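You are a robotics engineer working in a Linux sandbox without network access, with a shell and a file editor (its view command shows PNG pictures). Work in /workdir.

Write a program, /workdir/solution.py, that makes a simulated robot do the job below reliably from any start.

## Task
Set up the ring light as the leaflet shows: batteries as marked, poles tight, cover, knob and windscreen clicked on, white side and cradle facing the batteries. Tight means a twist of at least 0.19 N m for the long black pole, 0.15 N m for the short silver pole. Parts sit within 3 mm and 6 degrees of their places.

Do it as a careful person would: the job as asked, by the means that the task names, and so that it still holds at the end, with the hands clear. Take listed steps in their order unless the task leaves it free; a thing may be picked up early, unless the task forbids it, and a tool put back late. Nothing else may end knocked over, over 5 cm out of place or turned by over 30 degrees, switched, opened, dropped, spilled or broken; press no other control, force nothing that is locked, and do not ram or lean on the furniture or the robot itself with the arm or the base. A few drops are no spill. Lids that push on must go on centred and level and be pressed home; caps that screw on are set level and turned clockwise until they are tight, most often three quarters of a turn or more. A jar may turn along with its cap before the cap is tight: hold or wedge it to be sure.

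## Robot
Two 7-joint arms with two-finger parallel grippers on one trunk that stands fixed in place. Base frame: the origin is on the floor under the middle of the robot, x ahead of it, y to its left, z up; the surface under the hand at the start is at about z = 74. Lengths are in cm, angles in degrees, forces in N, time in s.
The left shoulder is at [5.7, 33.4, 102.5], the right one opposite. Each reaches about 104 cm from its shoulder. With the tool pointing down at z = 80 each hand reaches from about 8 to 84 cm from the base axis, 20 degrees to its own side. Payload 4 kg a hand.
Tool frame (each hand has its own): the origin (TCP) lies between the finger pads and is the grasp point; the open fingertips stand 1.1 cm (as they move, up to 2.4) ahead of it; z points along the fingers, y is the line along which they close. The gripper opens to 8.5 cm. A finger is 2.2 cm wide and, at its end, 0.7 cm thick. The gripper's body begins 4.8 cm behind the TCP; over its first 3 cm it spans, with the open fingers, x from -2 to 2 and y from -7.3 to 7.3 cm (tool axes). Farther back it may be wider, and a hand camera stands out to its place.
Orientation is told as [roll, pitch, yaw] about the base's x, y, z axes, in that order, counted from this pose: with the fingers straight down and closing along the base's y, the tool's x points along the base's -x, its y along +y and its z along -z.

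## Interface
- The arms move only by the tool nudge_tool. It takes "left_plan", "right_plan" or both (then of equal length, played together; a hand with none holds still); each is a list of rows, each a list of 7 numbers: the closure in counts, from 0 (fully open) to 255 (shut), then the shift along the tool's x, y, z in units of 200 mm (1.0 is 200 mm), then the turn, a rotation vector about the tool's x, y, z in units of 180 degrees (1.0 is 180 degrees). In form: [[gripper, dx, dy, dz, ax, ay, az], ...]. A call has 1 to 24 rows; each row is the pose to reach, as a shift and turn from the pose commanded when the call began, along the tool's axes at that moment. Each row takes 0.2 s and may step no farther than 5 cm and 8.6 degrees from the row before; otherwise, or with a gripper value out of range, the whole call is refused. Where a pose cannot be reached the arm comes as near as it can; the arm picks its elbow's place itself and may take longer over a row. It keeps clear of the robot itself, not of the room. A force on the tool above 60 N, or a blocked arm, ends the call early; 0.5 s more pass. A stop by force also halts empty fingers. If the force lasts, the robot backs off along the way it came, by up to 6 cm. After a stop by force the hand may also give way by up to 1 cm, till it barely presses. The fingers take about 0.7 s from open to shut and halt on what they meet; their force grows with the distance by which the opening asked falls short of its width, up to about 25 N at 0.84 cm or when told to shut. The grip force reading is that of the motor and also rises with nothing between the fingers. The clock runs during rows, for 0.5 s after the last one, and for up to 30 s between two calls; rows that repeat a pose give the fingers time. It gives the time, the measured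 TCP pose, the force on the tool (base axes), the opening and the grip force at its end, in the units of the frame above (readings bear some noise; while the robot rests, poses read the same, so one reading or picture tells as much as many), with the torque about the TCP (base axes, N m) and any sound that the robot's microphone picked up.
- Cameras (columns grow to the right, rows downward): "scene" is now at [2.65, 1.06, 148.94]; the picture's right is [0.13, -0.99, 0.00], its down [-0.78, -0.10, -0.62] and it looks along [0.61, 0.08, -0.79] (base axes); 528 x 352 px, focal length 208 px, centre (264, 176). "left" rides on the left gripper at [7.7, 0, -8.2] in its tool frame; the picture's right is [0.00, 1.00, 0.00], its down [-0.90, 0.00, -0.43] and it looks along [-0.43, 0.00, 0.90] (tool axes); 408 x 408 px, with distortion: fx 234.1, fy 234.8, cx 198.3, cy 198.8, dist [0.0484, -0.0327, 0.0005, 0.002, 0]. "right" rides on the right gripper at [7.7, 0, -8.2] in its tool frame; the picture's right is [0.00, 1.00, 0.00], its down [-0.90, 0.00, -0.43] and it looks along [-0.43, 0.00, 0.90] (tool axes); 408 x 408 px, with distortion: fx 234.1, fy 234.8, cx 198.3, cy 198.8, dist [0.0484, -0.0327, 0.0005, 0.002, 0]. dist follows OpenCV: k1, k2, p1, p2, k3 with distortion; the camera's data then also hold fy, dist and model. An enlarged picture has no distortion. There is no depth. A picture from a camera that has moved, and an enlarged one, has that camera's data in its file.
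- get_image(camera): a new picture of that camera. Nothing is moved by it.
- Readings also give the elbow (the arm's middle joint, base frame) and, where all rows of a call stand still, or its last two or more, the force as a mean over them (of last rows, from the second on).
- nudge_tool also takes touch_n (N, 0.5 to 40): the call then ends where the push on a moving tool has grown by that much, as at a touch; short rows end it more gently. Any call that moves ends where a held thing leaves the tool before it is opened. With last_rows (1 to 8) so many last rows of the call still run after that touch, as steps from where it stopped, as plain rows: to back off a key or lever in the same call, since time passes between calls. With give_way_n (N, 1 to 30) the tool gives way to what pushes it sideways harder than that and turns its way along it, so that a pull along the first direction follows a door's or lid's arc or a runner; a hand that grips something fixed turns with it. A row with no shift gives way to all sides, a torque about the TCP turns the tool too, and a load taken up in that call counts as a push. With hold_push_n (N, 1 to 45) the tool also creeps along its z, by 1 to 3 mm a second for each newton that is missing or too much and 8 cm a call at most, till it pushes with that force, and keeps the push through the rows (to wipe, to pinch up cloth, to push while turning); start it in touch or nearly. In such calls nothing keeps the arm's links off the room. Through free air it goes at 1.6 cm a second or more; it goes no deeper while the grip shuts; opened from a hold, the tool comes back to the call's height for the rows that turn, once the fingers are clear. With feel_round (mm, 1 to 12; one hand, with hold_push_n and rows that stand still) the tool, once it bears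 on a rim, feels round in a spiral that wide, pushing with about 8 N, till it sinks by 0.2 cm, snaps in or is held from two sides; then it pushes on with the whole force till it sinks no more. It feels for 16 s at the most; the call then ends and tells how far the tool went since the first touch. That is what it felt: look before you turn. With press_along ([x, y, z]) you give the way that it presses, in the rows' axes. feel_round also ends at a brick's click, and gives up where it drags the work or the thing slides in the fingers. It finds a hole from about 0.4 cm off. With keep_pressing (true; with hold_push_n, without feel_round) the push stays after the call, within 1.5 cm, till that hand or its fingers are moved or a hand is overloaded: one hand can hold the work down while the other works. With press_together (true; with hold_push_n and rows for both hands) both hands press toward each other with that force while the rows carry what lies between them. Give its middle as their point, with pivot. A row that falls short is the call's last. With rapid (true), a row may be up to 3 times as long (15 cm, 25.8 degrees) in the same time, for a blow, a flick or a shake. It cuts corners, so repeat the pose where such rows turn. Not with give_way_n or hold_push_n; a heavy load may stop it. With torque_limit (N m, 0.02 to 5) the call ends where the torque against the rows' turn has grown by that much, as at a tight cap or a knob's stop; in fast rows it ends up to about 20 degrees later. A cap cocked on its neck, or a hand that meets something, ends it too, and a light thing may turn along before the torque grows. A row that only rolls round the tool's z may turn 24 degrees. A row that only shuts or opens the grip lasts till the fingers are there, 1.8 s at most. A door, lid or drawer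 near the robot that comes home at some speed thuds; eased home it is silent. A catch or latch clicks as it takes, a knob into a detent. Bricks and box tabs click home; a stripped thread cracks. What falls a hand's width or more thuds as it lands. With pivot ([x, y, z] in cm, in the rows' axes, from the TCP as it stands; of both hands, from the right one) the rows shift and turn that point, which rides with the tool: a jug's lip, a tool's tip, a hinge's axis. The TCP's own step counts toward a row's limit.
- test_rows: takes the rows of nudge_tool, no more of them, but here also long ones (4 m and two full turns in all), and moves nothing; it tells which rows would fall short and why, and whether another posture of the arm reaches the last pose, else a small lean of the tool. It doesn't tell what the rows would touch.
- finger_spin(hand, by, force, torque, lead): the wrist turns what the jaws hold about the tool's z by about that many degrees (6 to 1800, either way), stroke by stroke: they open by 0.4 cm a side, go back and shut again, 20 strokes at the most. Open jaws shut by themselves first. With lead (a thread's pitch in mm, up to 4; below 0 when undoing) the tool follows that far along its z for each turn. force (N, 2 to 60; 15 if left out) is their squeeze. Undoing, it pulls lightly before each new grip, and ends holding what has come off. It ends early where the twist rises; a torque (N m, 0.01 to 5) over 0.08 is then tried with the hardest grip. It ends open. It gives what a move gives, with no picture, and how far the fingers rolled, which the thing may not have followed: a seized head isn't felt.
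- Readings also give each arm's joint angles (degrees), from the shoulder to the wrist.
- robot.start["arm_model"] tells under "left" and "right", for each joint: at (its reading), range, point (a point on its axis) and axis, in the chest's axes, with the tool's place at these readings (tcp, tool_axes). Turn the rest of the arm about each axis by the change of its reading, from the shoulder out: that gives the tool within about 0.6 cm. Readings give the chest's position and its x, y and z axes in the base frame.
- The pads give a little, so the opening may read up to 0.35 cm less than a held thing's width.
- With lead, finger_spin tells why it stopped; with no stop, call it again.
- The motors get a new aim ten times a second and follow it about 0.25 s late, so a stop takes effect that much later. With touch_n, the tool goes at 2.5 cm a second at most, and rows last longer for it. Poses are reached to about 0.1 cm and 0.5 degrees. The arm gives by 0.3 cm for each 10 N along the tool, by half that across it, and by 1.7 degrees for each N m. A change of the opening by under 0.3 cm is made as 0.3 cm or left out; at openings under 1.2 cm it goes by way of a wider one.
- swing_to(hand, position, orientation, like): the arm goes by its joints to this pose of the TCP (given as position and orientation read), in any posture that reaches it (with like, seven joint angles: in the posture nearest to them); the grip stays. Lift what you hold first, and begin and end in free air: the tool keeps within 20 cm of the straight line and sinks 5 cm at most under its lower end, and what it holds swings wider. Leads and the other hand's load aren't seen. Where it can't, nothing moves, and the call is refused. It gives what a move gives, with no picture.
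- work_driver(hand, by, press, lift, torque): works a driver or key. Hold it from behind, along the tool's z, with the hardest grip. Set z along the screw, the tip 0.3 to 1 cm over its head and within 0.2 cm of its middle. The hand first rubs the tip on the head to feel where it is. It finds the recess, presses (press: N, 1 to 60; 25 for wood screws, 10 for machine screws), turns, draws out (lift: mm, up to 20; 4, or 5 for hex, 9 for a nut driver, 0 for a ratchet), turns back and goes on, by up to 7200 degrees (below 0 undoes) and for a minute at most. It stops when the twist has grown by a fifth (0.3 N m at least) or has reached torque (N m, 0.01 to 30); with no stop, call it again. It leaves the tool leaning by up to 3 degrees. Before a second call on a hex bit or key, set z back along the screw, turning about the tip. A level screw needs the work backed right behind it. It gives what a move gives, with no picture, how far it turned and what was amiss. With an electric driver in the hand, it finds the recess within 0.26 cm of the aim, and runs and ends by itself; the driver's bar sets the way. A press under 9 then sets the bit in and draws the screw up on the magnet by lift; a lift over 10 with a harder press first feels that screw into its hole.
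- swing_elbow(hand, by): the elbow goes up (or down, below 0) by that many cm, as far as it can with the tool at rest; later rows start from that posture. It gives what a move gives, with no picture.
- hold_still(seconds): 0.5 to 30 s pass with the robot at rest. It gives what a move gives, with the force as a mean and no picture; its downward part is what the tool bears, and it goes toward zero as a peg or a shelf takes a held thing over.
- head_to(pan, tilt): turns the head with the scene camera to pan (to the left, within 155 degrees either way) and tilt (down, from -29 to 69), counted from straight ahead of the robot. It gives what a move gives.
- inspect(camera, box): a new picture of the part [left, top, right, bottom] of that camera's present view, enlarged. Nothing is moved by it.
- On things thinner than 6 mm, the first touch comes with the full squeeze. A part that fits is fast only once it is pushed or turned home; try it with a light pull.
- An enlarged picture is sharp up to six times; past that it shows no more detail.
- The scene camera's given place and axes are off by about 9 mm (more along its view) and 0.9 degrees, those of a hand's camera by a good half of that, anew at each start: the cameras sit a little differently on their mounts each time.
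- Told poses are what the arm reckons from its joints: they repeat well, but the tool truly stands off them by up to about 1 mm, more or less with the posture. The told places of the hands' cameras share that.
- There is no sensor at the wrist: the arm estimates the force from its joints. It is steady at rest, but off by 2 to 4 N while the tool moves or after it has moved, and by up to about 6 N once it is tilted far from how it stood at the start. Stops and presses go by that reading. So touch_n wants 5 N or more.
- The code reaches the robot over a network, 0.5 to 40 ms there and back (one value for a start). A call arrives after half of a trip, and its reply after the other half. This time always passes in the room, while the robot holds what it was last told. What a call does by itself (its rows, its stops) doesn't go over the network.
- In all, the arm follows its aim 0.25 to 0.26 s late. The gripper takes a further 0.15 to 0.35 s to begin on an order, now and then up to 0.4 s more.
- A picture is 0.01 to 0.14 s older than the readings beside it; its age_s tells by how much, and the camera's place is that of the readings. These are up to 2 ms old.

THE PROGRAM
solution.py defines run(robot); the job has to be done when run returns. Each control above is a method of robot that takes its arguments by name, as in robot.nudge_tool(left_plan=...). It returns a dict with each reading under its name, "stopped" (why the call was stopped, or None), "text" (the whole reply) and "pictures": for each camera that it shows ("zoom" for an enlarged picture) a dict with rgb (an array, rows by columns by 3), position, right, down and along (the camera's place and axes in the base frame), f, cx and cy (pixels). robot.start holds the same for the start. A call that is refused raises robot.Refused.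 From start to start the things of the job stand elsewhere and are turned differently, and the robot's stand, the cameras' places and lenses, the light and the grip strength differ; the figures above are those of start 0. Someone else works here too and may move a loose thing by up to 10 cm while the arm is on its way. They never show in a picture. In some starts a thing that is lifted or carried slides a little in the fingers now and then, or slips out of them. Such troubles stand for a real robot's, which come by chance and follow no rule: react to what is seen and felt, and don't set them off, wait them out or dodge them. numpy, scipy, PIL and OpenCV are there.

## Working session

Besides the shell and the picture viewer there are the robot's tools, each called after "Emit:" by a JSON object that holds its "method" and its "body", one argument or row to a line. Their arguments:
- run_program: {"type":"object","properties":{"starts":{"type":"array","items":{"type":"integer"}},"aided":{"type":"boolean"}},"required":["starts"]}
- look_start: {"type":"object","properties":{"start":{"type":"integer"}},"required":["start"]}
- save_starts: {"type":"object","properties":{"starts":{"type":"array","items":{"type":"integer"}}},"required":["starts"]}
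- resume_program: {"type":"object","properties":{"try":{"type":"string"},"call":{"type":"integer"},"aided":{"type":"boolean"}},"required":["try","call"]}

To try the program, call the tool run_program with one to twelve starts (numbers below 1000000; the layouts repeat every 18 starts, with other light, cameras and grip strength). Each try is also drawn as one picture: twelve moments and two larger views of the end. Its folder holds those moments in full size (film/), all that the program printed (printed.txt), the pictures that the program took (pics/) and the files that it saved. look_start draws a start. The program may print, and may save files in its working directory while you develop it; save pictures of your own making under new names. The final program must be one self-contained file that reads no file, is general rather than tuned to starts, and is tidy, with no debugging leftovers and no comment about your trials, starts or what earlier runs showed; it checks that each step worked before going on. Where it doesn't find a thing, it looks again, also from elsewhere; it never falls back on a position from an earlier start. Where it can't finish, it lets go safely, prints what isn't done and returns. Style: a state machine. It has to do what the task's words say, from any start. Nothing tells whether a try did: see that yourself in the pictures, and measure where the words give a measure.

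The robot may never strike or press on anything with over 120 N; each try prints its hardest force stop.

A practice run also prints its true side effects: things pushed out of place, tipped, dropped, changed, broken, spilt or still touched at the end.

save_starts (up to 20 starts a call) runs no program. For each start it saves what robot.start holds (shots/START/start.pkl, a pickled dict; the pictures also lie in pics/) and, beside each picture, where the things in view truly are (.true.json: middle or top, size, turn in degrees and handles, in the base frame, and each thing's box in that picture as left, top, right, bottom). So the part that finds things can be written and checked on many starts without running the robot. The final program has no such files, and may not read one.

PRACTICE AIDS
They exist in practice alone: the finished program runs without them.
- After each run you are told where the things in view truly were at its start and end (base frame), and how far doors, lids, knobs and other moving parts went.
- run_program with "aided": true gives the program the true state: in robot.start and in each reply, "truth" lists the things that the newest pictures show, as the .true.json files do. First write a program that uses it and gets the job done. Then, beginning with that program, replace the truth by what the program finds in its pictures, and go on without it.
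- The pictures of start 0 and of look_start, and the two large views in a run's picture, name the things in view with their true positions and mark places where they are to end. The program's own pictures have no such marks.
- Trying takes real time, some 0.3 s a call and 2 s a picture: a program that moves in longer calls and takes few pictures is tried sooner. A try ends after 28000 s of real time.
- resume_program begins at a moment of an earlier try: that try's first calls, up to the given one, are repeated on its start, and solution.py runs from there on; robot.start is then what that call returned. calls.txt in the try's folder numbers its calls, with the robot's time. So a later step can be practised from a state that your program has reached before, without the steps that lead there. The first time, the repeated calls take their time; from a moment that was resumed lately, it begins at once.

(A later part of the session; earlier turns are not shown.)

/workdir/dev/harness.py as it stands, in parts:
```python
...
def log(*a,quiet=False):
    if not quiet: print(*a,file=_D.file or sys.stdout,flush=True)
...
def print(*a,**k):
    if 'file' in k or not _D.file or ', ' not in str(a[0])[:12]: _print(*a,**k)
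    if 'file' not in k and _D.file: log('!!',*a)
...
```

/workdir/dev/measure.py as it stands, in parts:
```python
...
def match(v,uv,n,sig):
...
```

```bash
cd /workdir && cat src/e_search.py
```

```text
# ----------------------------------------------------------------------------- finding things

WORK_AREA = ((28.0, -72.0), (96.0, 72.0))
SUPPORTS = ('foot', 'board')
DRAB = ('crossbar', 'black pole', 'microphone', 'silver pole')
HOLLOW = ('holders', 'crossbar')
BOX_STANCES = (EZ, -EZ, EY, -EY, EX, -EX)

# For round parts: the angles between axis and vertical at which they rest on a level surface,
# and those at which they are looked for on a step.
ROUND_STANCES = {
    'battery': ((90, 0), (65, 78, 102, 115)),
    'knob': ((0, 90, 180), (18, 36, 65, 115, 150)),
    'black pole': ((0, 90), (60, 70, 80, 100, 110, 120)),
    'silver pole': ((0, 90), (62, 76, 104, 118)),
    'microphone': ((0, 90), (60, 70, 80, 100, 110)),
    'windscreen': ((0, 90, 180), (25, 60, 120, 150)),
}


def least_credit(name):
    return 0.42 if name in DRAB else 0.3


def stances(name):
    """The directions, in a thing's own axes, that point up when it rests level and when it leans."""
    if name in ROUND_STANCES:
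        return [[turn(angle * EY)[:3, 2] for angle in angles] for angles in ROUND_STANCES[name]]
    if name in SUPPORTS:
        return [EZ], []
    return BOX_STANCES, [unit(a + 0.45 * b) for a, b in itertools.permutations(BOX_STANCES, 2) if a @ b == 0]


def is_slab(solid):
    return isinstance(solid, Box) and solid.half[:2].min() > 5


def likeness(shape, axes, origins, views, masks, tolerance):
    """Scores many poses of a shape by the edges and colours along its outline."""
    usable = np.flatnonzero(shape.kinds != 'hole')
    picked = usable[thinned(len(usable), 56 if shape.radius < 5 else 110)]
    point, tangent, face_a, face_b = (shape.rows[picked, i:i + 3].astype(np.float32) for i in (0, 3, 6, 9))
    radius, colours = shape.rows[picked, 12].astype(np.float32), shape.colours[picked]
    sideways = np.cross(face_a + face_b * (shape.kinds[picked, None] == 'edge'), tangent)
    total, count = np.zeros(len(axes)), np.zeros(len(axes))
    centres = origins + axes @ shape.centre
    for view, mask in zip(views, masks):
        camera, (pixels, depth) = view.pose, view.project(centres)
        hopeful = np.flatnonzero(view.contains(pixels, -30) & (depth > 4) & (total > 0.22 * count - 3))
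        if not len(hopeful):
            continue
        edges = view.edge_maps(max(1, round(tolerance * view.f / np.median(depth[hopeful]))))
        for batch in np.array_split(hopeful, len(hopeful) // 1500 + 1):
            rotation = (camera[:3, :3].T @ axes[batch]).astype(np.float32)
            origin = ((origins[batch] - camera[:3, 3]) @ camera[:3, :3]).astype(np.float32)
            eye = -np.einsum('nij,ni->nj', rotation, origin)
            x, y, z = (rotation @ point.T + origin[:, :, None]).transpose(1, 0, 2)
            tx, ty, tz = (rotation @ tangent.T).transpose(1, 0, 2)
            a, b, side = (eye @ v.T - dot(point, v) for v in (face_a, face_b, sideways))
            nx, ny = y * tz - z * ty, z * tx - x * tz
            direction = np.rint(np.arctan2(ny, nx) * (DIRECTIONS / np.pi)).astype(int) % DIRECTIONS
            size, scale = np.copysign(np.sqrt(nx * nx + ny * ny) + 1e-6, side + 1e-6), view.f / np.maximum(z, 1)

            def pixel(outward):
                return tuple(np.clip((centre + outward * normal / size) * scale + float(middle + 0.5), 0, most - 1)
                             .astype(int) for centre, normal, middle, most
                             in zip((y, x), (ny, nx), view.middle[::-1], view.rgb.shape))

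            inside = pixel(radius - 0.35)
            seen = ((a * b < 0) | (shape.kinds[picked] != 'edge')) & mask[inside]
            colour = np.empty(seen.shape, np.float32)
            for name in set(colours):
                own = colours == name
                colour[:, own] = view.likely(name)[inside[0][:, own], inside[1][:, own]]
            total[batch] += (seen * edges[(direction, *pixel(radius))] * (0.3 + 0.7 * colour)).sum(axis=1) / 255
            count[batch] += seen.sum(axis=1)
    return total / (count + len(picked) / 2)


def open_pixels(view, bodies, colour=None):
    """Per pixel: whether it shows neither the robot nor a known thing, slabs of other colours aside."""
    mask = (view.robot_depth > 150).astype(np.uint8)
    for body in (body for body in bodies if within_view(body, view)):
        for solid in body.shape.all_solids:
            if not is_slab(solid) or solid.colour == colour:
                for piece in solid.pieces():
                    pixels, depth = view.project(apply(body.pose @ solid.pose, piece))
                    if depth.min() > 1:
                        cv2.fillConvexPoly(mask, cv2.convexHull(np.rint(pixels).astype(np.int32)), 0)
    mask[[0, -1]] = mask[:, [0, -1]] = 0
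    return mask.astype(bool)


def line_up(views, bodies):
    """Finds roughly how the head's camera sits; from so far off, a fit alone could take one edge for another."""
    sweep = np.linspace(-3.6, 3.6, 25)
    errors = np.array([views[0].camera.error, *itertools.product([0], [0], (-1, 1), sweep, sweep, (-1, 0, 1))])
    moves = views[0].pose @ np.array([invert(views[0].told @ nudge(error)) for error in errors])
    masks = [open_pixels(view, []) for view in views]
    scores = sum(likeness(body.shape, poses[:, :3, :3], poses[:, :3, 3], views, masks, 0.5)
                 for body in bodies for poses in [moves @ body.pose])
    log('  line up', scores[0].round(2), scores.max().round(2), errors[scores.argmax()])  # dev
    views[0].camera.error = errors[scores.argmax()]


def colour_match(body, views, others):
    """How well the views show the right colours in the middle of a body's solids, from 0 to 1."""
    matches, solids = [0.5], body.shape.solids
    for view, solid in itertools.product([view for view in views if within_view(body, view)], solids):
        points, eye = apply(solid.pose, solid.core()), apply(invert(body.pose), view.pose[:3, 3])
        covers = sum(other.hides(points, eye, 0.1) for other in solids)
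        points = apply(body.pose, points[covers == 1])
        matches += list(view.at(view.likely(solid.colour), view.project(points)[0])[view.sees(points, others)])
    return np.mean(matches)


class Search:
    """Tries a thing in all its stances and headings all over an area, and fits the best poses."""

    def __init__(self, name, views, known, area=WORK_AREA, phantoms=(), perches=()):
        self.name, self.shape, self.views, self.known = name, SHAPES[name], views, known
        self.phantoms, self.perches = phantoms, perches
        self.cell = 0.9 if name in SUPPORTS else 0.6
        self.corner = np.append(area[0], TABLE_HEIGHT)
        self.counts = np.ceil((np.array(area[1]) - area[0]) / self.cell).astype(int)
        self.masks = [open_pixels(view, known, self.shape.solids[0].colour) for view in views]
        self.layers = {}

    def terrain(self):
        """Per cell: the height above the table of what a part may rest on."""
        cells = np.stack(np.meshgrid(*map(np.arange, self.counts), [0], indexing='ij'), axis=-1)[:, :, 0]
        heights = np.zeros(self.counts, np.float32)
        for body in self.known if self.name not in SUPPORTS else ():
            for solid in body.shape.solids:
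                top = solid.pose[2, 3] + solid.half[2]
                if body.name in (*SUPPORTS, 'cover') and solid.half[:2].max() > 3:
                    local = apply(invert(body.pose), self.corner + self.cell * cells)
                    local[..., 2] = top - 0.1
                    over = solid.distance(local) < 0.05
                    heights[over] = np.maximum(heights[over], body.pose[2, 3] + top - TABLE_HEIGHT)
        return heights

    def layer(self, colour, level):
        """Per cell, at a height: the share of the views that show a colour there."""
        if (colour, level) not in self.layers:
            votes = np.zeros((*self.counts, 2), np.float32)
            for view, mask in zip(self.views, self.masks):
                if (colour, view) not in self.layers:
                    likely = view.likely(colour) * (view.busy if colour == 'metal' else 1)
                    self.layers[colour, view] = np.dstack([likely * mask, mask]).astype(np.float32)
                plane = (invert(view.pose) @ shift(*self.corner + level * self.cell * EZ))[:3, [1, 0, 3]]
                lens = np.array([[view.f, 0, view.middle[0]], [0, view.f, view.middle[1]], [0, 0, 1]])
                votes += cv2.warpPerspective(self.layers[colour, view], lens @ plane * (self.cell, self.cell, 1),
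                                             tuple(map(int, self.counts[::-1])),
                                             flags=cv2.WARP_INVERSE_MAP | cv2.INTER_LINEAR)
            self.layers[colour, level] = votes[..., 0] / (votes[..., 1] + 0.4)
        return self.layers[colour, level]

    def moved(self, grid, offset):
        """A grid as it reads at an offset from each cell."""
        warp = np.array([[1, 0, offset[1] / self.cell], [0, 1, offset[0] / self.cell]])
        return cv2.warpAffine(grid, warp, grid.shape[::-1], flags=cv2.WARP_INVERSE_MAP | cv2.INTER_NEAREST)

    def candidates(self, most, level, leaning):
        """The resting poses at which the thing's core stands out by its colours in most views."""
        shape, terrain, found = self.shape, self.terrain(), []
        cores = [(point, solid.colour) for solid in shape.solids if solid.half.min() > 0.2 and solid.half.max() > 0.8
                 for point in apply(solid.pose, solid.core())]
        cores = [cores[index] for index in thinned(len(cores), 12)]
        hull = np.vstack([apply(solid.pose, piece) for solid in shape.solids for piece in solid.pieces()])
        is_round = self.name in ROUND_STANCES
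        for number, up in enumerate([*level, *leaning]):
            spun, needs_step = is_round and abs(up[2]) > 0.99, is_round and number >= len(level)
            for yaw in 180 * spread(1.0, 2.0 if spun else min(0.17, 0.55 * self.cell / shape.radius), 90):
                axes = (turn(yaw * EZ) @ invert(frame_along(up, EX)))[:3, :3]
                offsets = (hull - shape.centre) @ axes.T
                feet = [offsets[:, 2].min() * EZ] if is_round and not needs_step else underside(offsets)
                under = [(self.moved(terrain, offset), offset[2]) for offset in feet]
                height = np.max([ground - depth for ground, depth in under], axis=0)
                possible = np.ptp([ground for ground, _ in under], axis=0) >= 0.3 * needs_step
                levels, score = np.rint(height / self.cell).astype(int), np.zeros(self.counts, np.float32)
                for base in np.unique(levels[possible]):
                    for point, colour in cores:
                        offset = axes @ (point - shape.centre)
                        layer = self.layer(colour, base + round(offset[2] / self.cell))
                        score += (levels == base) * self.moved(layer, offset) / len(cores)
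                cells = np.argwhere(possible & (score > 0.25))
                if is_round:
                    score += 0.15 * spun - 0.7 * cv2.blur(score, (15, 15))
                cells = cells[np.argsort(-score[tuple(cells.T)])[:most // (4 if spun else 15)]]
                centres = self.corner + np.column_stack([cells * self.cell, height[tuple(cells.T)]])
                found.append((score[tuple(cells.T)], np.broadcast_to(axes.astype(np.float32), (len(cells), 3, 3)),
                              centres - axes @ shape.centre, np.full(len(cells), number - len(level))))
        score, *poses = (np.concatenate(column) for column in zip(*found))
        return [column[np.argsort(-score)[:most]] for column in poses]

    def foreign(self):
        """Per cell: how close it is, from 0 to 1, to blue things, which don't belong to the kit."""
        plain = (self.layer('blue', 1) < 0.15).astype(np.uint8)
        return ramp(self.cell * cv2.distanceTransform(plain, cv2.DIST_L2, 3), 10, 6.5)

    def odds(self, centres):
        """How likely places are: less so off the foot and boards, among other things, and after a vain find."""
        away = np.min([other.distance(centres) for other in self.known if other.name in SUPPORTS] or [0], axis=0)
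        odds = 1 - 0.3 * ramp(away - self.shape.radius, 4, 14)
        if self.name in DRAB:
            cells = np.clip(np.rint((centres - self.corner)[..., :2] / self.cell), 0, self.counts - 1).astype(int)
            odds = np.minimum(odds, 1 - 0.35 * self.foreign[tuple(cells.T)])
        return odds * 0.75 ** sum(length(centres - place) < 4 for place in self.phantoms)

    def seeds(self, level, leaning):
        """Differing poses in some stances, the likeliest first, and for each whether the thing rests level in it."""
        axes, origins, stance = self.candidates(12000, level, leaning)
        centres = origins + axes @ self.shape.centre
        score = likeness(self.shape, axes, origins, self.views, self.masks, 0.6 * self.cell) * self.odds(centres)
        while score.max(initial=0) > 0.12:
            best = score.argmax()
            yield frame_along(axes[best][:, 2], axes[best][:, 0], origins[best]), stance[best] < 0
            alike = dot(axes[:, :, 2], axes[best, :, 2]) if self.name in ROUND_STANCES else \
                (np.einsum('nij,ij->n', axes, axes[best]) - 1) / 2
            near = length(centres - centres[best])
            score[near < 2.5] *= np.where(stance == stance[best], 0.8, 0.97)[near < 2.5]
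            score[(near < 1.4) & (alike > 0.85) & (stance == stance[best])] = 0

    def shaken(self, body):
        """The pose near a body's, at any lean and height, that looks most like the thing."""
        dice, axes, centres = np.random.default_rng(0), body.pose[None, :3, :3], body.centre[None]
        for size in np.array([1.0, 0.7, 0.5, 0.3, 0.2]) * np.clip(self.shape.radius / 5, 0.6, 2):
            parents = np.arange(300) % len(axes)
            changes = dice.normal(0, size, (2, 300, 3)) * (np.arange(300) >= len(axes))[:, None]
            axes = Rotation.from_rotvec(changes[0] / self.shape.radius).as_matrix() @ axes[parents]
            centres = centres[parents] + 0.4 * changes[1]
            score = likeness(self.shape, axes, centres - axes @ self.shape.centre, self.views, self.masks,
                             self.cell * (1.2 if size > 0.9 else 0.6))
            axes, centres = (column[np.argsort(-score)[:10]] for column in (axes, centres))
        return frame(axes[0], centres[0] - axes[0] @ self.shape.centre)

    def fitted(self, pose, level, scatters=NARROWING):
        body = Body(self.name, self.shape, pose)
        fit({body: stiffness(LEVEL if level else FREE)}, self.views, self.known, scatters)
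        return self.credit(body) * (1 if level else 0.93), body

    def credit(self, body):
        """A body's support, less where its colours are wrong, it would float or sink, or its place is unlikely."""
        points, radii = apply(body.pose, body.shape.balls[:, :3]), body.shape.balls[:, 3]
        gaps = np.array([points[:, 2] - TABLE_HEIGHT] + [other.distance(points) for other in self.known]) - radii
        solid = [True] + [other.name not in HOLLOW for other in self.known]
        perched = any(apart(body.pose, perch, self.shape.centre)[0] < 0.7 for perch in self.perches)
        resting = 0.85 if perched else ramp(max(gaps.min(), -gaps[solid][:, radii < 0.9].min()), 1.0, 0.25)
        colour = 1 if self.name in SUPPORTS else ramp(colour_match(body, self.views, self.known), -0.15, 0.45)
        return support(body, self.views, self.known)[0] * resting * colour * self.odds(body.centre)

    def results(self, count=8, found=()):
        """Pairs of credit and body, the best first; more poses are tried if the first ones don't convince."""
        def freed(pairs):
            return ranked(pairs + [self.fitted(body.pose, False, NARROWING[1:]) for _, body in ranked(pairs)[:3]])

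        (level, leaning), is_round = stances(self.name), self.name in ROUND_STANCES
        seeds = self.seeds(level, leaning if is_round else [])
        found = [*found, *(self.fitted(*seed) for seed in itertools.islice(seeds, count)),
                 *(self.fitted(perch, False) for perch in self.perches)]
        if self.name in SUPPORTS:
            return ranked(found)
        found = freed(found)
        if not found or found[0][0] < least_credit(self.name) + 0.2:
            more = seeds if is_round else self.seeds([], leaning)
            found = ranked(found + [self.fitted(*seed) for seed in itertools.islice(more, 2 * count)])
            likeliest = ranked((support(body, self.views, self.known)[0], body) for _, body in found)
            found += [self.fitted(self.shaken(body), False, NARROWING[1:]) for _, body in likeliest[:8:2]]
        return ranked(found)


def ranked(pairs):
    return sorted(pairs, key=lambda pair: -pair[0])


def underside(offsets):
    """The lowest of the points in each square of a coarse grid."""
    order = np.argsort(offsets[:, 2] + 1e-3 * length(offsets[:, :2]))
    squares = np.rint(offsets[order, :2] / max(1.5, np.abs(offsets[:, :2]).max() / 2))
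    return offsets[order[np.unique(squares, axis=0, return_index=True)[1]]]
```

```bash
cd /workdir && sed -n 606,700p runs/029_start65/log.txt | cut -c1-170
```

```text
RELEASE windscreen call 577 t=968 real 1399
      #578 nudge r1 t=969  [74.58  7.96 87.78] F [-1.6  2.7 -1.4] w 5.63 0.0   
      #579 nudge r6 t=971  [73.09  7.05 91.16] F [-0.7  4.  -1.9] w 5.63 0.0   
CHECK windscreen call 579 t=971 real 1401
    assembly [64.62  2.74 77.79] yaw 0.8 tilt 0.3 [0.43 0.   0.   0.   0.12 0.65 0.56 0.67 0.7  0.   0.39] [ 64   0   0   0  19  45 110  38  90   0  64] [ 0.97  0.07  0.7
  seated? 0.81 n78 0.02 0.2 [-0.   -0.02  0.01] [0.  0.2 0.3] [75.09  8.37 87.05] yaw -0.4 tilt 0.5
CHOOSE ring call 582 t=971 real 1403
  plan ring right final=False cost 5.3 w 2.1 tilt 0>0 grip [-6.1  -0.   13.85] pick [ 71.31 -17.72  89.02] put [ 72.68 -21.5   89.01]
APPROACH ring call 584 t=971 real 1406
      #585 nudge r1 t=974  [73.1   7.06 91.12] F [-0.7  4.  -1.8] w 6.23 0.0   
      #587 nudge r9 t=977  [ 71.34 -17.67  96.86] F [-0.2  2.6 -2.5] w 6.23 0.1   
  adopt ring [0.71 0.66 0.65 0.62 0.62] [ 65.17 -17.27  84.5 ] yaw 176.6 tilt 0.4
  moved 0.11 0.3
GRIP ring call 590 t=977 real 1414
      #591 nudge r14 t=982 {'touch_n': 7.0} [ 71.33 -17.63  92.76] F [-0.4  3.1 -1.6] w 6.23 0.0   
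      #592 nudge r13 t=985 {'touch_n': 7.0} [ 71.31 -17.65  89.03] F [-1.9  2.8 -2.7] w 6.23 0.0   
      #593 nudge r1 t=987  [ 71.33 -17.62  89.04] F [ 0.5  2.4 -1.3] w 2.12 21.7   
      #594 nudge r6 t=989  [ 71.33 -17.65  91.89] F [-0.2  1.1 -2.9] w 2.12 21.6   
CARRY ring call 594 t=989 real 1422
      #596 nudge r21 t=993  [ 72.6  -21.43  93.19] F [-2.4  3.2  1.1] w 2.09 21.9   
ALIGN ring call 596 t=993 real 1428
    slips 0.30 best 0.30
    held 0.3 [ 76.67 -26.16  88.35] yaw -48.5 tilt 0.8 in hand [-0.05 -0.03  0.34] [ 0.2 -1.1 -0.1] views [ 0.01 -0.03 -0.    0.05  0.01  0.07] [ 0.03  0.03  0.03 -0.    
  align 1.03 0.9 [ 0.05  0.02 -1.03]
      #600 nudge r3 t=996  [ 72.62 -21.26  93.13] F [-2.9  3.7 13.7] w 2.12 22.0   
    slips 0.30 best 0.30
    held 0.31 [ 76.69 -26.03  88.18] yaw -49.2 tilt 1.8 in hand [0.06 0.04 0.24] [ 0.1 -1.1  0.7] views [ 0.01 -0.01 -0.01  0.04  0.    0.03] [ 0.03  0.04  0.02 -0.02 -0.
  align 0.76 2.2 [ 0.05 -0.23 -0.72]
      #604 nudge r2 t=997  [ 72.59 -21.22  93.05] F [-4.8  7.5 19.8] w 2.12 21.7   
    slips 0.30 best 0.30
    held 0.3 [ 76.5  -25.67  87.87] yaw -48.8 tilt 0.7 in hand [0.24 0.   0.12] [ 0.3 -1.3  0.4] views [ 0.   -0.01 -0.01  0.05  0.01  0.09] [ 0.02  0.04 -0.01 -0.01 -0.0
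  align 0.75 1.1 [ 0.24 -0.46 -0.54]
      #608 nudge r2 t=999  [ 72.77 -21.61  92.67] F [-5.6  6.6 21.5] w 2.12 22.1   
    slips 0.31 best 0.31
    held 0.35 [ 76.53 -25.82  87.13] yaw -48.4 tilt 4.0 in hand [0.51 0.04 0.75] [ 0.3 -4.3 -0. ] views [ 0.   -0.02 -0.01  0.05  0.02  0.12] [ 0.03  0.04 -0.03 -0.01 -0.
  align 0.87 4.2 [ 0.44 -0.56  0.5 ]
      #612 nudge r2 t=1001  [ 73.14 -22.42  92.86] F [-5.   5.  20.4] w 2.12 22.1   
LOWER ring call 612 t=1001 real 1445
      #613 nudge r10 t=1003 {'touch_n': 7.0} [ 73.12 -22.32  92.41] F [-2.7  2.5 -2.8] w 2.09 21.8   stopped in row 4 (right hand): TOUCH
      #614 nudge r8 t=1004 {'touch_n': 7.0} [ 73.07 -22.23  92.38] F [-1.3  0.3 -0.8] w 2.09 22.0   stopped in row 4 (right hand): TOUCH
  height 1.99
      #615 nudge r8 t=1006 {'hold_push_n': 27.4} [ 72.98 -21.9   92.1 ] F [-8.3  6.7 25.2] w 2.15 21.8   
  height 1.78
      #616 nudge r8 t=1024 {'hold_push_n': 30.4, 'feel_round': 4} [ 73.81 -22.84  91.29] F [ 0.   2.9 -4.4] w 2.09 21.8   
  FELT height 0.93
      #617 nudge r7 t=1026  [ 73.62 -22.8   92.58] F [-1.1  2.3 -3. ] w 2.09 21.5   
ALIGN ring call 617 t=1026 real 1475
    slips 0.59 best 0.59
    held 0.64 [ 77.91 -26.71  86.07] yaw -43.6 tilt 4.2 in hand [-0.29 -0.1   0.94] [-0.7 -3.8 -1.2] views [-0.01 -0.02 -0.01  0.03 -0.    0.03] [ 0.04  0.04 -0.01  0.02 
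    has_grip gap 1.00 [inf]
!! align, ring: the ring has slid too far in the fingers
RECOVER ring call 620 t=1026 real 1477
CARRY ring call 620 t=1026 real 1477
      #622 nudge r12 t=1030  [ 72.27 -20.5   93.16] F [ 0.2  2.7 -2.3] w 2.09 21.6   
      #623 nudge r12 t=1033  [ 70.49 -17.57  95.31] F [-0.2  3.3 -3.5] w 2.09 21.8   
ALIGN ring call 623 t=1033 real 1485
    slips 0.60 best 0.60
    held 0.62 [ 65.37 -17.37  88.44] yaw 176.8 tilt 0.7 in hand [ 0.2   0.06 -0.  ] [-0.2  0.4  0.1] views [-0.02  0.   -0.02  0.01 -0.   -0.02] [ 0.02  0.05 -0.04  0.03 
  align 1.19 0.6 [-0.15  0.04 -1.18]
      #627 nudge r3 t=1035  [ 70.38 -17.51  94.13] F [-1.6  1.9 -2.1] w 2.09 22.0   
    slips 0.63 best 0.63
    held 0.64 [ 65.2  -17.23  87.28] yaw 176.4 tilt 0.2 in hand [-0.02  0.02  0.01] [ 0.1  0.1 -0. ] views [-0.    0.   -0.02  0.01 -0.02 -0.02] [ 0.04  0.05 -0.03  0.03 
  align 0.02 0.3 [-0.02  0.    0.01]
      #631 nudge r1 t=1037  [ 70.37 -17.51  94.16] F [-1.7  1.9 -2.1] w 2.09 21.6   
LOWER ring call 631 t=1037 real 1494
      #632 nudge r11 t=1040 {'touch_n': 7.0} [ 70.38 -17.6   91.32] F [2.4 3.  2.2] w 2.09 21.8   
  height -0.01
RELEASE ring call 632 t=1040 real 1496
      #633 nudge r1 t=1041  [ 70.37 -17.6   91.33] F [ 2.5  3.1 -1. ] w 4.44 0.1   
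      #634 nudge r10 t=1044  [ 69.05 -17.46  97.39] F [-0.5  3.3 -2.6] w 4.44 0.2   
CHOOSE ring call 634 t=1044 real 1500
  plan ring right final=False cost 5.5 w 2.1 tilt 0>0 grip [-6.1   0.   13.85] pick [ 71.28 -17.61  89.03] put [ 72.68 -21.5   89.01]
APPROACH ring call 636 t=1044 real 1502
      #637 nudge r1 t=1046  [ 69.08 -17.46  97.35] F [ 0.1  3.4 -1.3] w 6.23 0.1   
      #639 nudge r2 t=1048  [ 71.25 -17.49  96.79] F [ 0.9  0.3 -0.5] w 6.23 0.1   
  adopt ring [0.71 0.65 0.64 0.6  0.6 ] [ 65.01 -17.35  84.48] yaw 177.3 tilt 0.5
  moved 0.17 0.7
GRIP ring call 642 t=1048 real 1508
      #643 nudge r13 t=1053 {'touch_n': 7.0} [ 71.28 -17.58  92.9 ] F [ 0.1  1.3 -1.1] w 6.23 0.0   
      #644 nudge r13 t=1056 {'touch_n': 7.0} [ 71.07 -17.62  89.05] F [-1.9  2.3  0.5] w 6.23 0.1   
      #645 nudge r1 t=1058  [ 71.07 -17.62  89.09] F [-1.8  2.5  0.6] w 2.12 22.1   
      #646 nudge r6 t=1060  [ 71.14 -17.56  91.85] F [-0.6  2.5 -1.8] w 2.12 21.3   
CARRY ring call 646 t=1060 real 1516
      #648 nudge r21 t=1064  [ 72.63 -21.65  93.12] F [-1.3  1.7 -2.3] w 2.12 21.8   
ALIGN ring call 648 t=1064 real 1522
    slips 0.54 best 0.54
    held 0.59 [ 76.64 -26.34  88.48] yaw -48.9 tilt 0.5 in hand [-0.15 -0.03 -0.02] [0.3 0.1 0.3] views [-0.01 -0.02 -0.01  0.02 -0.01  0.02] [ 0.02  0.03  0.01  0.02  0.
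  align 1.30 0.4 [ 0.01  0.26 -1.27]
      #652 nudge r3 t=1066  [ 72.65 -21.34  91.79] F [ 1.1  1.7 -1.8] w 2.12 22.1   
    slips 0.55 best 0.55
    held 0.57 [ 76.71 -25.99  87.14] yaw -48.5 tilt 0.7 in hand [-0.01  0.03 -0.01] [-0.   0.2  0. ] views [-0.   -0.03 -0.01  0.04 -0.01  0.04] [ 0.04  0.03 -0.01  0.02 
  align 0.09 0.4 [-0.04 -0.05  0.05]
      #656 nudge r1 t=1068  [ 72.66 -21.44  91.93] F [ 0.1  3.2 -2.9] w 2.12 21.8   
LOWER ring call 656 t=1068 real 1530
      #657 nudge r11 t=1071 {'touch_n': 7.0} [ 72.62 -21.41  89.08] F [-0.2  3.2  2.2] w 2.12 21.4   
```

```bash
cd /workdir && python - <<'E'
import glob,re,collections
import numpy as np
H=collections.defaultdict(list)
for f in sorted(glob.glob('runs/02[1-9]_*/log.txt')):
    cur=None; fin=None
    for l in open(f):
        m=re.match(r'\s+plan .*final=(\w+)',l)
        if m: fin=m[1]
        if l.startswith('LOWER'): cur=[]; H[l[6:].split(' call')[0],fin].append(cur)
        m=re.match(r'\s+(FELT )?height (-?[\d.]+)',l)
        if m and cur is not None: cur.append(('F' if m[1] else '')+m[2])
for k,v in H.items():
    a=np.array([float(x[0]) for x in v if x])
    print(k,len(v),np.percentile(a,[0,10,50,90,100]).round(2), [x for x in v if x and (len(x)>2 or float(x[-1].lstrip('F'))<-0.2 or 'F' in x[-1])][:30])
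E
```

```text
('battery', 'True') 100 [-0.08  0.03  0.21  0.44  0.88] [['0.62', '0.61', 'F0.39', '0.38'], ['0.40', '0.39', '-0.03'], ['0.21', '0.16', '-0.06'], ['0.41', '0.42', '-0.01'], ['0.85', '0.22', '-0.01'], ['0.78', '0.68', '-0.18'], ['0.07', '-0.21'], ['0.88', '0.87', 'F0.62', '0.64'], ['0.69', '0.31', '-0.06'], ['0.56', '0.56', '0.27'], ['0.53', '0.52', '0.52']]
('cover', 'True') 33 [0.14 0.18 0.23 0.28 0.82] [['0.22', '0.17', '0.04'], ['0.19', '0.18', '0.04'], ['0.17', '0.15', '0.03'], ['0.24', '0.23', '0.06'], ['0.21', '0.20', '0.06'], ['0.81', '0.19', '0.05'], ['0.25', '0.19', '0.00'], ['0.26', '0.24', '0.12'], ['0.27', '0.24', '0.12'], ['0.25', '0.23', '0.10'], ['0.28', '0.27', '0.13'], ['0.82', '0.78', 'F0.20', '0.06'], ['0.25', '0.23', '0.07'], ['0.24', '0.21', '0.11'], ['0.27', '0.23', '0.09'], ['0.29', '0.27', '0.14']]
('knob', 'True') 31 [0.01 0.08 0.14 0.2  0.99] [['0.03', '0.04', '-0.11'], ['0.12', '0.14', '-0.12'], ['0.10', '0.10', '-0.05'], ['0.99', '0.99', 'F0.11', '-0.11'], ['0.16', '0.16', '-0.18'], ['0.11', '0.09', '-0.25'], ['0.08', '-0.40'], ['0.16', '-0.34'], ['0.01', '-0.26'], ['0.20', '-0.26'], ['0.14', '-0.29'], ['0.13', '-0.21'], ['0.99', '0.99', 'F0.02', '-0.25'], ['0.14', '-0.26'], ['0.15', '-0.28']]
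('crossbar', 'True') 35 [-0.1  -0.05 -0.01  0.03  0.05] []
('black pole', 'True') 33 [0.34 0.36 0.4  0.47 1.5 ] []
('silver pole', 'True') 31 [0.25 0.34 0.38 0.43 1.75] [['1.41', '1.41', 'F0.35'], ['1.75', '1.75', 'F0.59'], ['1.51', '1.50', 'F0.46']]
('cradle', 'True') 29 [-0.04  0.    0.05  0.08  0.11] []
('microphone', 'True') 28 [-0.06  0.01  0.06  0.16  1.75] [['1.75', '1.74', 'F1.68']]
('windscreen', 'True') 27 [-0.29 -0.08 -0.02  0.03  0.09] [['-0.05', '-0.39'], ['-0.29', '-0.97']]
('ring', 'True') 25 [-0.08 -0.05 -0.01  0.08  1.82] [['0.15', '0.41', 'F0.10'], ['1.82', '1.81', 'F-7.66']]
('windscreen', 'False') 5 [-0.12 -0.09 -0.01  0.01  0.02] []
('microphone', 'False') 11 [0.   0.04 0.08 0.1  0.12] []
('knob', 'False') 2 [0.07 0.08 0.13 0.18 0.19] []
('black pole', 'False') 11 [-0.12 -0.08 -0.02  0.05  0.06] []
('battery', 'False') 2 [-0.05 -0.04  0.02  0.08  0.1 ] []
('silver pole', 'False') 18 [-0.09 -0.    0.04  0.14  0.26] []
('ring', 'False') 6 [-0.01 -0.    0.03  1.04  1.99] [['1.99', '1.78', 'F0.93']]
('crossbar', 'False') 10 [-0.35 -0.03  0.12  0.75  0.8 ] [['-0.35']]
('cradle', 'False') 3 [0.05 0.06 0.08 0.14 0.15] []
```

```bash
cd /workdir && cat src/g_motion.py && sed -n 1,140p src/h_grips.py
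```

```text
# ----------------------------------------------------------------------------- moving without collisions

LEAST_GAP = 0.04
BULK_MARGIN = 0.4
LOADED_SHIFT = 2.4
# Heights above the table at which a hand gets about, and how unwelcome each is when empty and when loaded.
CRUISE = ((6, 30, 0), (9.5, 25, 3), (13, 0, 7), (18, 5, 12), (23, 10, 17), (29, 16, 23), (37, 24, 31))
SPINE_RADII = np.array([6.0, 10.4, 9.0] + [6.0] * 7)


@functools.lru_cache(maxsize=256)
def padded_hand(opening):
    """The hand's balls, with a margin on all but the fingers."""
    balls = hand_balls(opening).copy()
    balls[balls[:, 3] > 0.9, 3] += BULK_MARGIN
    return balls


def clearance(bodies, poses, balls, most=1.0, floor=TABLE_HEIGHT):
    """Per pose: the least gap between the balls that ride with it and the bodies or the floor."""
    if len(poses) > 600:
        return np.concatenate([clearance(bodies, half, balls, most, floor) for half in np.array_split(poses, 2)])
    points = (balls[:, :3] @ poses[:, :3, :3].transpose(0, 2, 1) + poses[:, None, :3, 3]).reshape(-1, 3)
    radii = np.tile(balls[:, 3], len(poses))
    gaps = np.minimum(points[:, 2] - radii - floor, most)
    low, high = (np.ascontiguousarray(points.T + side * (radii + most)) for side in (-1, 1))
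    for body in bodies:
        corners = apply(body.pose, np.where(CORNERS < 0, body.shape.low, body.shape.high))[:, :, None]
        near = np.flatnonzero(np.all((high > corners.min(axis=0)) & (low < corners.max(axis=0)), axis=0))
        local = apply(invert(body.pose), points[near])
        for solid in body.shape.solids if len(near) else ():
            close = local[:, 2] - radii[near] < solid.pose[2, 3] + np.abs(solid.pose[2, :3]) @ solid.half + most
            index = near[close]
            gaps[index] = np.minimum(gaps[index], solid.distance(local[close]) - radii[index])
    return gaps.reshape(len(poses), len(balls)).min(axis=1)


def path_over(arm, start, goal, vias):
    """Closely spaced poses from start over some points to goal; the hand turns between the first and last."""
    ends = arm.drawn_in(np.array([frame(start[:3, :3], vias[0]), frame(goal[:3, :3], vias[-1])]))
    points = np.array([start[:3, 3], *vias, goal[:3, 3]])
    legs = length(np.diff(points, axis=0)) + 1e-3
    shares = np.array([0, 0, *np.cumsum(legs[1:-1]) / legs[1:-1].sum(), 1])
    first, last = arm.postures(ends)
    wrist_turn = np.abs(last - first).sum()
    effort = np.cumsum([0, *np.maximum(legs / 0.9, np.diff(shares) * wrist_turn / 2.5)])
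    samples = np.linspace(0, effort[-1], int(effort[-1]) + 2)
    poses = np.tile(np.eye(4), (len(samples), 1, 1))
    poses[:, :3, 3] = np.column_stack([np.interp(samples, effort, column) for column in points.T])
    poses[:, :3, :3] = tool_axes(first + np.outer(np.interp(samples, effort, shares), last - first))
    return arm.eased(poses)


def detours(start, goal, hang, loaded):
    """Lists of points to pass between two poses, the handiest first; hang is how far the load reaches down."""
    a, b = start[:3, 3], goal[:3, 3]
    levels = [(bother[loaded], TABLE_HEIGHT + height + hang) for height, *bother in CRUISE]
    if length((b - a)[:2]) < 7 and apart(start, goal)[1] < 50:
        levels.append((-1, max(a[2], b[2])))
    ways = [(bother + bow * (1 + 2 * loaded), height, bow) for bother, height in levels for bow in (0, 10, 20)]
    for _, height, bow in sorted(ways):
        first, last = (np.maximum(point, (-np.inf, -np.inf, height)) for point in (a, b))
        yield [first, (first + last) / 2 - bow * EX, last]
    dice = np.random.default_rng(0)
    for _ in range(50):
        yield [np.append(point[:2] + dice.normal(0, 6, 2), dice.choice(levels)[1]) for point in (a, b)]


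def spine(arm, poses):
    """Per pose: points along the hand and the forearm."""
    bearing, _, fore = np.radians(arm.postures(poses)[:, :3]).T
    wrist = arm.shoulder + arm.wrist_offsets(poses)
    along = np.column_stack([np.sin(fore) * np.cos(bearing), np.sin(fore) * np.sin(bearing), np.cos(fore)])
    return np.vstack([np.linspace(poses[:, :3, 3], wrist, 5), np.linspace(wrist, wrist - arm.fore * along, 5)])


def arm_gaps(arm, poses, other, other_pose):
    """Per pose: the gap between an arm and the other arm, which stands at a pose of its own."""
    distances = length(spine(arm, poses)[:, :, None] - spine(other, other_pose[None])[:, 0])
    return (distances - SPINE_RADII - SPINE_RADII[:, None, None]).min(axis=(0, 2))


def routes(arm, start, goal, bodies, opening, load=None, other=None):
    """Yields free routes as poses one row apart, roomy ones first; rows are short where it is narrow."""
    balls = np.vstack([padded_hand(round(opening, 1)), *([placed_balls(load)] if load else [])])
    hang = max((balls[:, 3] - balls[:, :3] @ pose[2, :3]).max() for pose in (start, goal))

    def room(poses):
        return np.minimum(clearance(bodies, poses, balls, 3.0), arm_gaps(arm, poses, other, other.pose) if other else 3)

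    narrow = []
    for vias in detours(start, goal, hang, bool(load)):
        poses = path_over(arm, start, goal, vias)
        if np.isfinite(arm.strain(poses)[3:-1]).all():
            gaps, easing = room(poses), 0.1 * np.arange(len(poses)) - 0.3
            if np.all(gaps > np.minimum(1.8, np.minimum(gaps[0] + easing, gaps[-1] + easing[::-1]))):
                poses = lowered(arm, poses, room) if load and other else poses
                yield paced(poses, room(poses), bool(load))
            elif gaps.min() > min(0.35, gaps[0] - 0.05, gaps[-1] - 0.05):
                narrow.append((gaps.min() - np.maximum(1.8 - gaps, 0).sum() / 20, paced(poses, gaps, bool(load))))
    yield from (route for _, route in ranked(narrow))


def lowered(arm, poses, room):
    """A route's poses, let down to just above the things on the way, as a load is best carried."""
    drops, index = np.zeros(len(poses)), np.arange(1, len(poses) - 1)
    while len(index):
        trial = poses[index]
        trial[:, 2, 3] -= drops[index] + 1
        index = index[(room(trial) > 2.4) & np.isfinite(arm.strain(trial))]
        drops[index] += 1
    order, result = np.arange(len(poses)), poses.copy()
    result[:, 2, 3] = (poses[:, 2, 3] - drops - 1.2 * np.abs(order - order[:, None])).max(axis=1)
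    return result


def paced(poses, gaps, loaded):
    kept = [0]
    for index in range(1, len(poses) - 1):
        step = invert(poses[kept[-1]]) @ poses[index + 1]
        allowed = np.clip(1.5 * gaps[max(kept[-1] - 2, 0):index + 5].min(), 1, LOADED_SHIFT if loaded else ROW_SHIFT)
        if length(step[:3, 3]) > allowed or np.trace(step) < 2 + 2 * np.cos(np.radians(ROW_TURN)):
            kept.append(index)
    return poses[[*kept[1:], -1]]


def way_out(arm, pose, width, part, bodies):
    """The roomiest opening and poses by which the hand gets clear of a part that it holds; None if there is none."""
    along = apply(invert(pose), placed_balls(part)[:, :3])
    depth = fingertip(width) + 1.8 - along[np.abs(along[:, 0]) < 2.2, 2].min(initial=fingertip(width))
    back, options = -pose[:3, 2], []
    for bother, way in enumerate((back, unit(back + EZ), EZ, back + pose[:3, 0] / 2, back - pose[:3, 0] / 2)):
        poses = arm.drawn_in(np.array([pose, *line(pose, shift(*depth * way) @ pose, 0.7, ROW_TURN)]))
        if np.isfinite(arm.strain(poses[1:])).all():
            for gap in (1.1, 0.8, 0.55, 0.4, 0.3, 2.0, 3.0) if width else (0,):
                opening = round(min(width + 2 * gap, WIDE_OPEN), 1)
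                gaps = clearance([*bodies, part] if width else bodies, poses, padded_hand(opening))
                if gaps.min() > -0.1 and gaps[1:].min() > 0:
                    options.append((min(gaps[1:].min(), 0.9) - 0.04 * gap - 0.1 * bother, (opening, poses)))
        if options and ranked(options)[0][0] > 0.25:
            break
    return ranked(options)[0][1] if options else None


# ----------------------------------------------------------------------------- choosing grips

def ring_pinches():
    for angle in np.arange(-112.5, 113, 22.5):
        outward = turn(angle * EY)[:3, 2]
        point, lever = RING_FACE[:3, 3] + 6.6 * outward, 0.8 * abs(outward[0])
        for side in (-1, 1):
            yield point, side * EY, 2.15, lever
            if angle % 45 == 0:
                yield point, side * outward, 2.8, lever + 2


# Where a part may be pinched: the point, the line of closing, the width there and how poor a hold it is.
PINCHES = {
    'foot': [((*POST, 5.6), side * axis, 1.34, 0) for axis in (EX, EY) for side in (-1, 1)],
    'battery': [*[((0, 0, z), EY, 1.4, flaw) for z, flaw in ((2.5, 0), (1.0, 1.2), (4.0, 1.2), (0.4, 4), (4.6, 4))],
                *[((x, 0, 2.5), side * EZ, 5.0, 1 + 2 * x) for x in (0, 0.77) for side in (-1, 1)]],
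    'cover': [((0, 0, 2.65), EX, 1.2, 0), ((0, 0, 2.65), EY, 4.3, 0.8), ((0, 0, 1.2), EX, 6.8, 1.5)],
    'knob': [((0, 0, 1.2), EY, 2.4, 0), ((0, 0, 0.6), EY, 2.4, 0.3), *[((0, 0, 0.9), z, 1.8, 1) for z in (EZ, -EZ)]],
    'crossbar': [((0, 0, 1.15), EY, 2.8, 0)] + [((x, 0, 0.75), axis, width, 1.5) for x in (-3.0, 3.0)
                                                for axis, width in ((EY, 1.15), (EZ, 1.0), (-EZ, 1.0))],
    'black pole': [((0, 0, 5.5), EY, 2.5, 0.1), ((0, 0, 3.5), EY, 2.5, 0)],
    'silver pole': [((0, 0, 3.9), EY, 2.5, 0.1), ((0, 0, 2.5), EY, 2.5, 0)],
    'microphone': [((0, 0, z), turn(angle * EZ)[:3, 1], width, flaw) for z, width, flaw, step in (
        (3.6, 2.1, 0, 15), (5.2, 2.1, 0, 15), (2.7, 2.1, 0.7, 15), (7.1, 1.88, 1.5, 30), (1.0, 1.17, 2, 90))
        for angle in range(0, 90, step)],
    'cradle': [(point, side * axis, width, flaw) for side in (-1, 1) for point, axis, width, flaw in (
        ((0, 0.45, 7.6), EY, 0.6, 0), ((0, 0.45, 7.6), EX, 3.1, 0.8),
        ((-3.8, -0.6, 4.3), EX, 0.36, 2), ((3.8, -0.6, 4.3), EX, 0.36, 2))],
    'windscreen': [((0, 0, 1.7), EY, 3.4, 0)],
    'ring': list(ring_pinches()),
}
# How far the fingertips reach past the pinched point and sit beside it, and how poor a hold that is.
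BITES = [(reach, beside, flaw + 2 * beside ** 2) for reach, flaw in ((1.7, 0), (0.95, 0.2), (0.53, 0.7))
         for beside in (0, -0.5, 0.5, -0.8, 0.8)]
REGRIP_COST, DETOUR_COST = 2.5, 15
# The directions, in a part's own axes, that may point up when it is put down on a board.
RESTS = {'battery': (EX,), 'cover': (EZ, EY, -EY, EX, -EX), 'knob': (EZ, EX, -EZ), 'crossbar': (EZ, EY, -EY, -EZ),
         'black pole': (EZ, EX), 'silver pole': (EZ, EX), 'microphone': (EX,), 'cradle': (EY, -EY),
         'windscreen': (EZ, EX), 'ring': (EY, -EY)}


@functools.cache
def grips(name):
    """The tool poses, in a part's own axes, at which the hand fits round it; their widths and flaws."""
    part, found = Body(name, SHAPES[name], frame()), []
    for point, closing, width, flaw in PINCHES[name]:
        approach = -EX if abs(closing[2]) > 0.99 else unit(np.cross(np.cross(closing, -EZ), closing))
        pinch = frame_along(approach, np.cross(closing, approach), point)
        tilts = range(0, 360, 360 if abs(closing[2]) > 0.99 and name not in SYMMETRY else 15)
        options = [(pinch @ turn(tilt * EY) @ shift(beside, 0, reach - fingertip(width)), width, flaw + poor)
                   for tilt in tilts for reach, beside, poor in BITES]
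        gaps = clearance([part], np.array([option[0] for option in options]), hand_balls(width + 0.6), floor=-99)
        found += itertools.compress(options, gaps > 0.12)
    return tuple(np.array(column) for column in zip(*found))


def is_in_holder(part, pose):
    return part.name in HOLDERS and pose[2, 2] > 0.9


def screwing_poses(pole):
    return frame(TOOL_DOWN, apply(pole.pose, PINCHES[pole.name][0][0])) @ spins(pole.name)


def pushing_poses(part, spin):
    """Poses of the shut fingers just short of a part, from which they push it along a spin's x; their flaws."""
    heights = np.arange(part.centre[2] - 0.4, (placed_balls(part) @ (0, 0, 1, 1)).max() - 0.2, 0.2)
    leans = [frame(TOOL_DOWN) @ turn(angle * EZ) @ turn(tilt * EY) @ shift(z=-fingertip(0))
             for angle in range(0, 360, 90) for tilt in (0, -20, 20, -45, 45)]
    poses = np.array([shift(*part.centre[:2], height) @ spin @ lean for height in heights for lean in leans])
    index = np.arange(len(poses))
    while len(index):
        poses[index, :3, 3] -= 0.2 * spin[:3, 0]
        index = index[clearance([part], poses[index], hand_balls(0), floor=0) < -0.1]
    return shift(*-spin[:3, 0]) @ poses, np.repeat(heights - heights[0], len(leans))


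def pose_costs(arms, bodies, poses, openings, lift=0.0):
    """Per arm and tool pose: how awkward and cramped it is; infinite if the hand can't come, lift or leave."""
    costs = np.full((len(arms), len(poses)), np.inf)
    index = np.flatnonzero(poses[:, 2, 2] < 0.3)
    for cost, arm in zip(costs, arms if len(index) else ()):
        cost[index] = np.maximum(arm.strain(poses[index]), arm.strain(shift(z=lift) @ poses[index]))
    tilt = angle_between(poses[:, :3, 2], -EZ)
    costs += tilt / 70 + 4 * ramp(tilt, 62, 105)
    for rise, back in ((0, 0), (0.5, 0), (lift, 0), (0, 2.5), (0, 5)):
        for opening in np.unique(openings):
            index = np.flatnonzero(np.isfinite(costs).any(axis=0) & (openings == opening))
            gaps = clearance(bodies, shift(z=rise) @ poses[index] @ shift(z=-back), padded_hand(opening), 0.8)
            costs[:, index] += np.where(gaps > LEAST_GAP, (rise + back > 0) * ramp(gaps, 0.8, 0) ** 2, np.inf)
    return costs


class Holds:
    """All ways to hold a part that is at some pose: the tool poses by grip and spin, and their costs by arm."""

    def __init__(self, arms, bodies, part, lift, wanted=True):
        grip_poses, widths, _ = grips(part.name)
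        pose = part.pose if part.name in SYMMETRY else frame_along(part.pose[:3, 2], EZ + EX / 99, part.pose[:3, 3])
        self.part, self.lift = part, lift
        self.poses = pose @ spins(part.name) @ grip_poses[:, None]
        self.costs = np.full((len(arms), *self.poses.shape[:2]), np.inf)
        wanted, count = np.broadcast_to(wanted, len(widths)), self.poses.shape[1]
        self.costs[:, wanted] = pose_costs(arms, bodies, self.poses[wanted].reshape(-1, 4, 4),
                                           np.repeat(widths[wanted] + 0.6, count), lift).reshape(len(arms), -1, count)

    @property
    def usable(self):
        return np.isfinite(self.costs).any(axis=(0, 2))


def transfer_costs(source, target):
    """Per arm and grip: the cost of taking a part from one pose to another."""
    return source.costs.min(axis=2) + target.costs.min(axis=2) + grips(source.part.name)[2]


@dataclasses.dataclass
class Transfer:
    """One arm picks a part up and puts it down, in its seat (final) or somewhere on the way there."""
    arm: Arm
    part: Body
    width: float
    grip: np.ndarray  # the tool's pose in the axes of the part as it lies
    lift: float
    target: np.ndarray
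    hover: float
    held: np.ndarray  # the part's pose in the tool's axes, spun as it is to be put down
    cost: float
    final: bool = False
    jams: int = 0

    @property
    def placing(self):
        """The tool's pose when the part is at its target."""
        return self.target @ invert(self.held)

    @property
```

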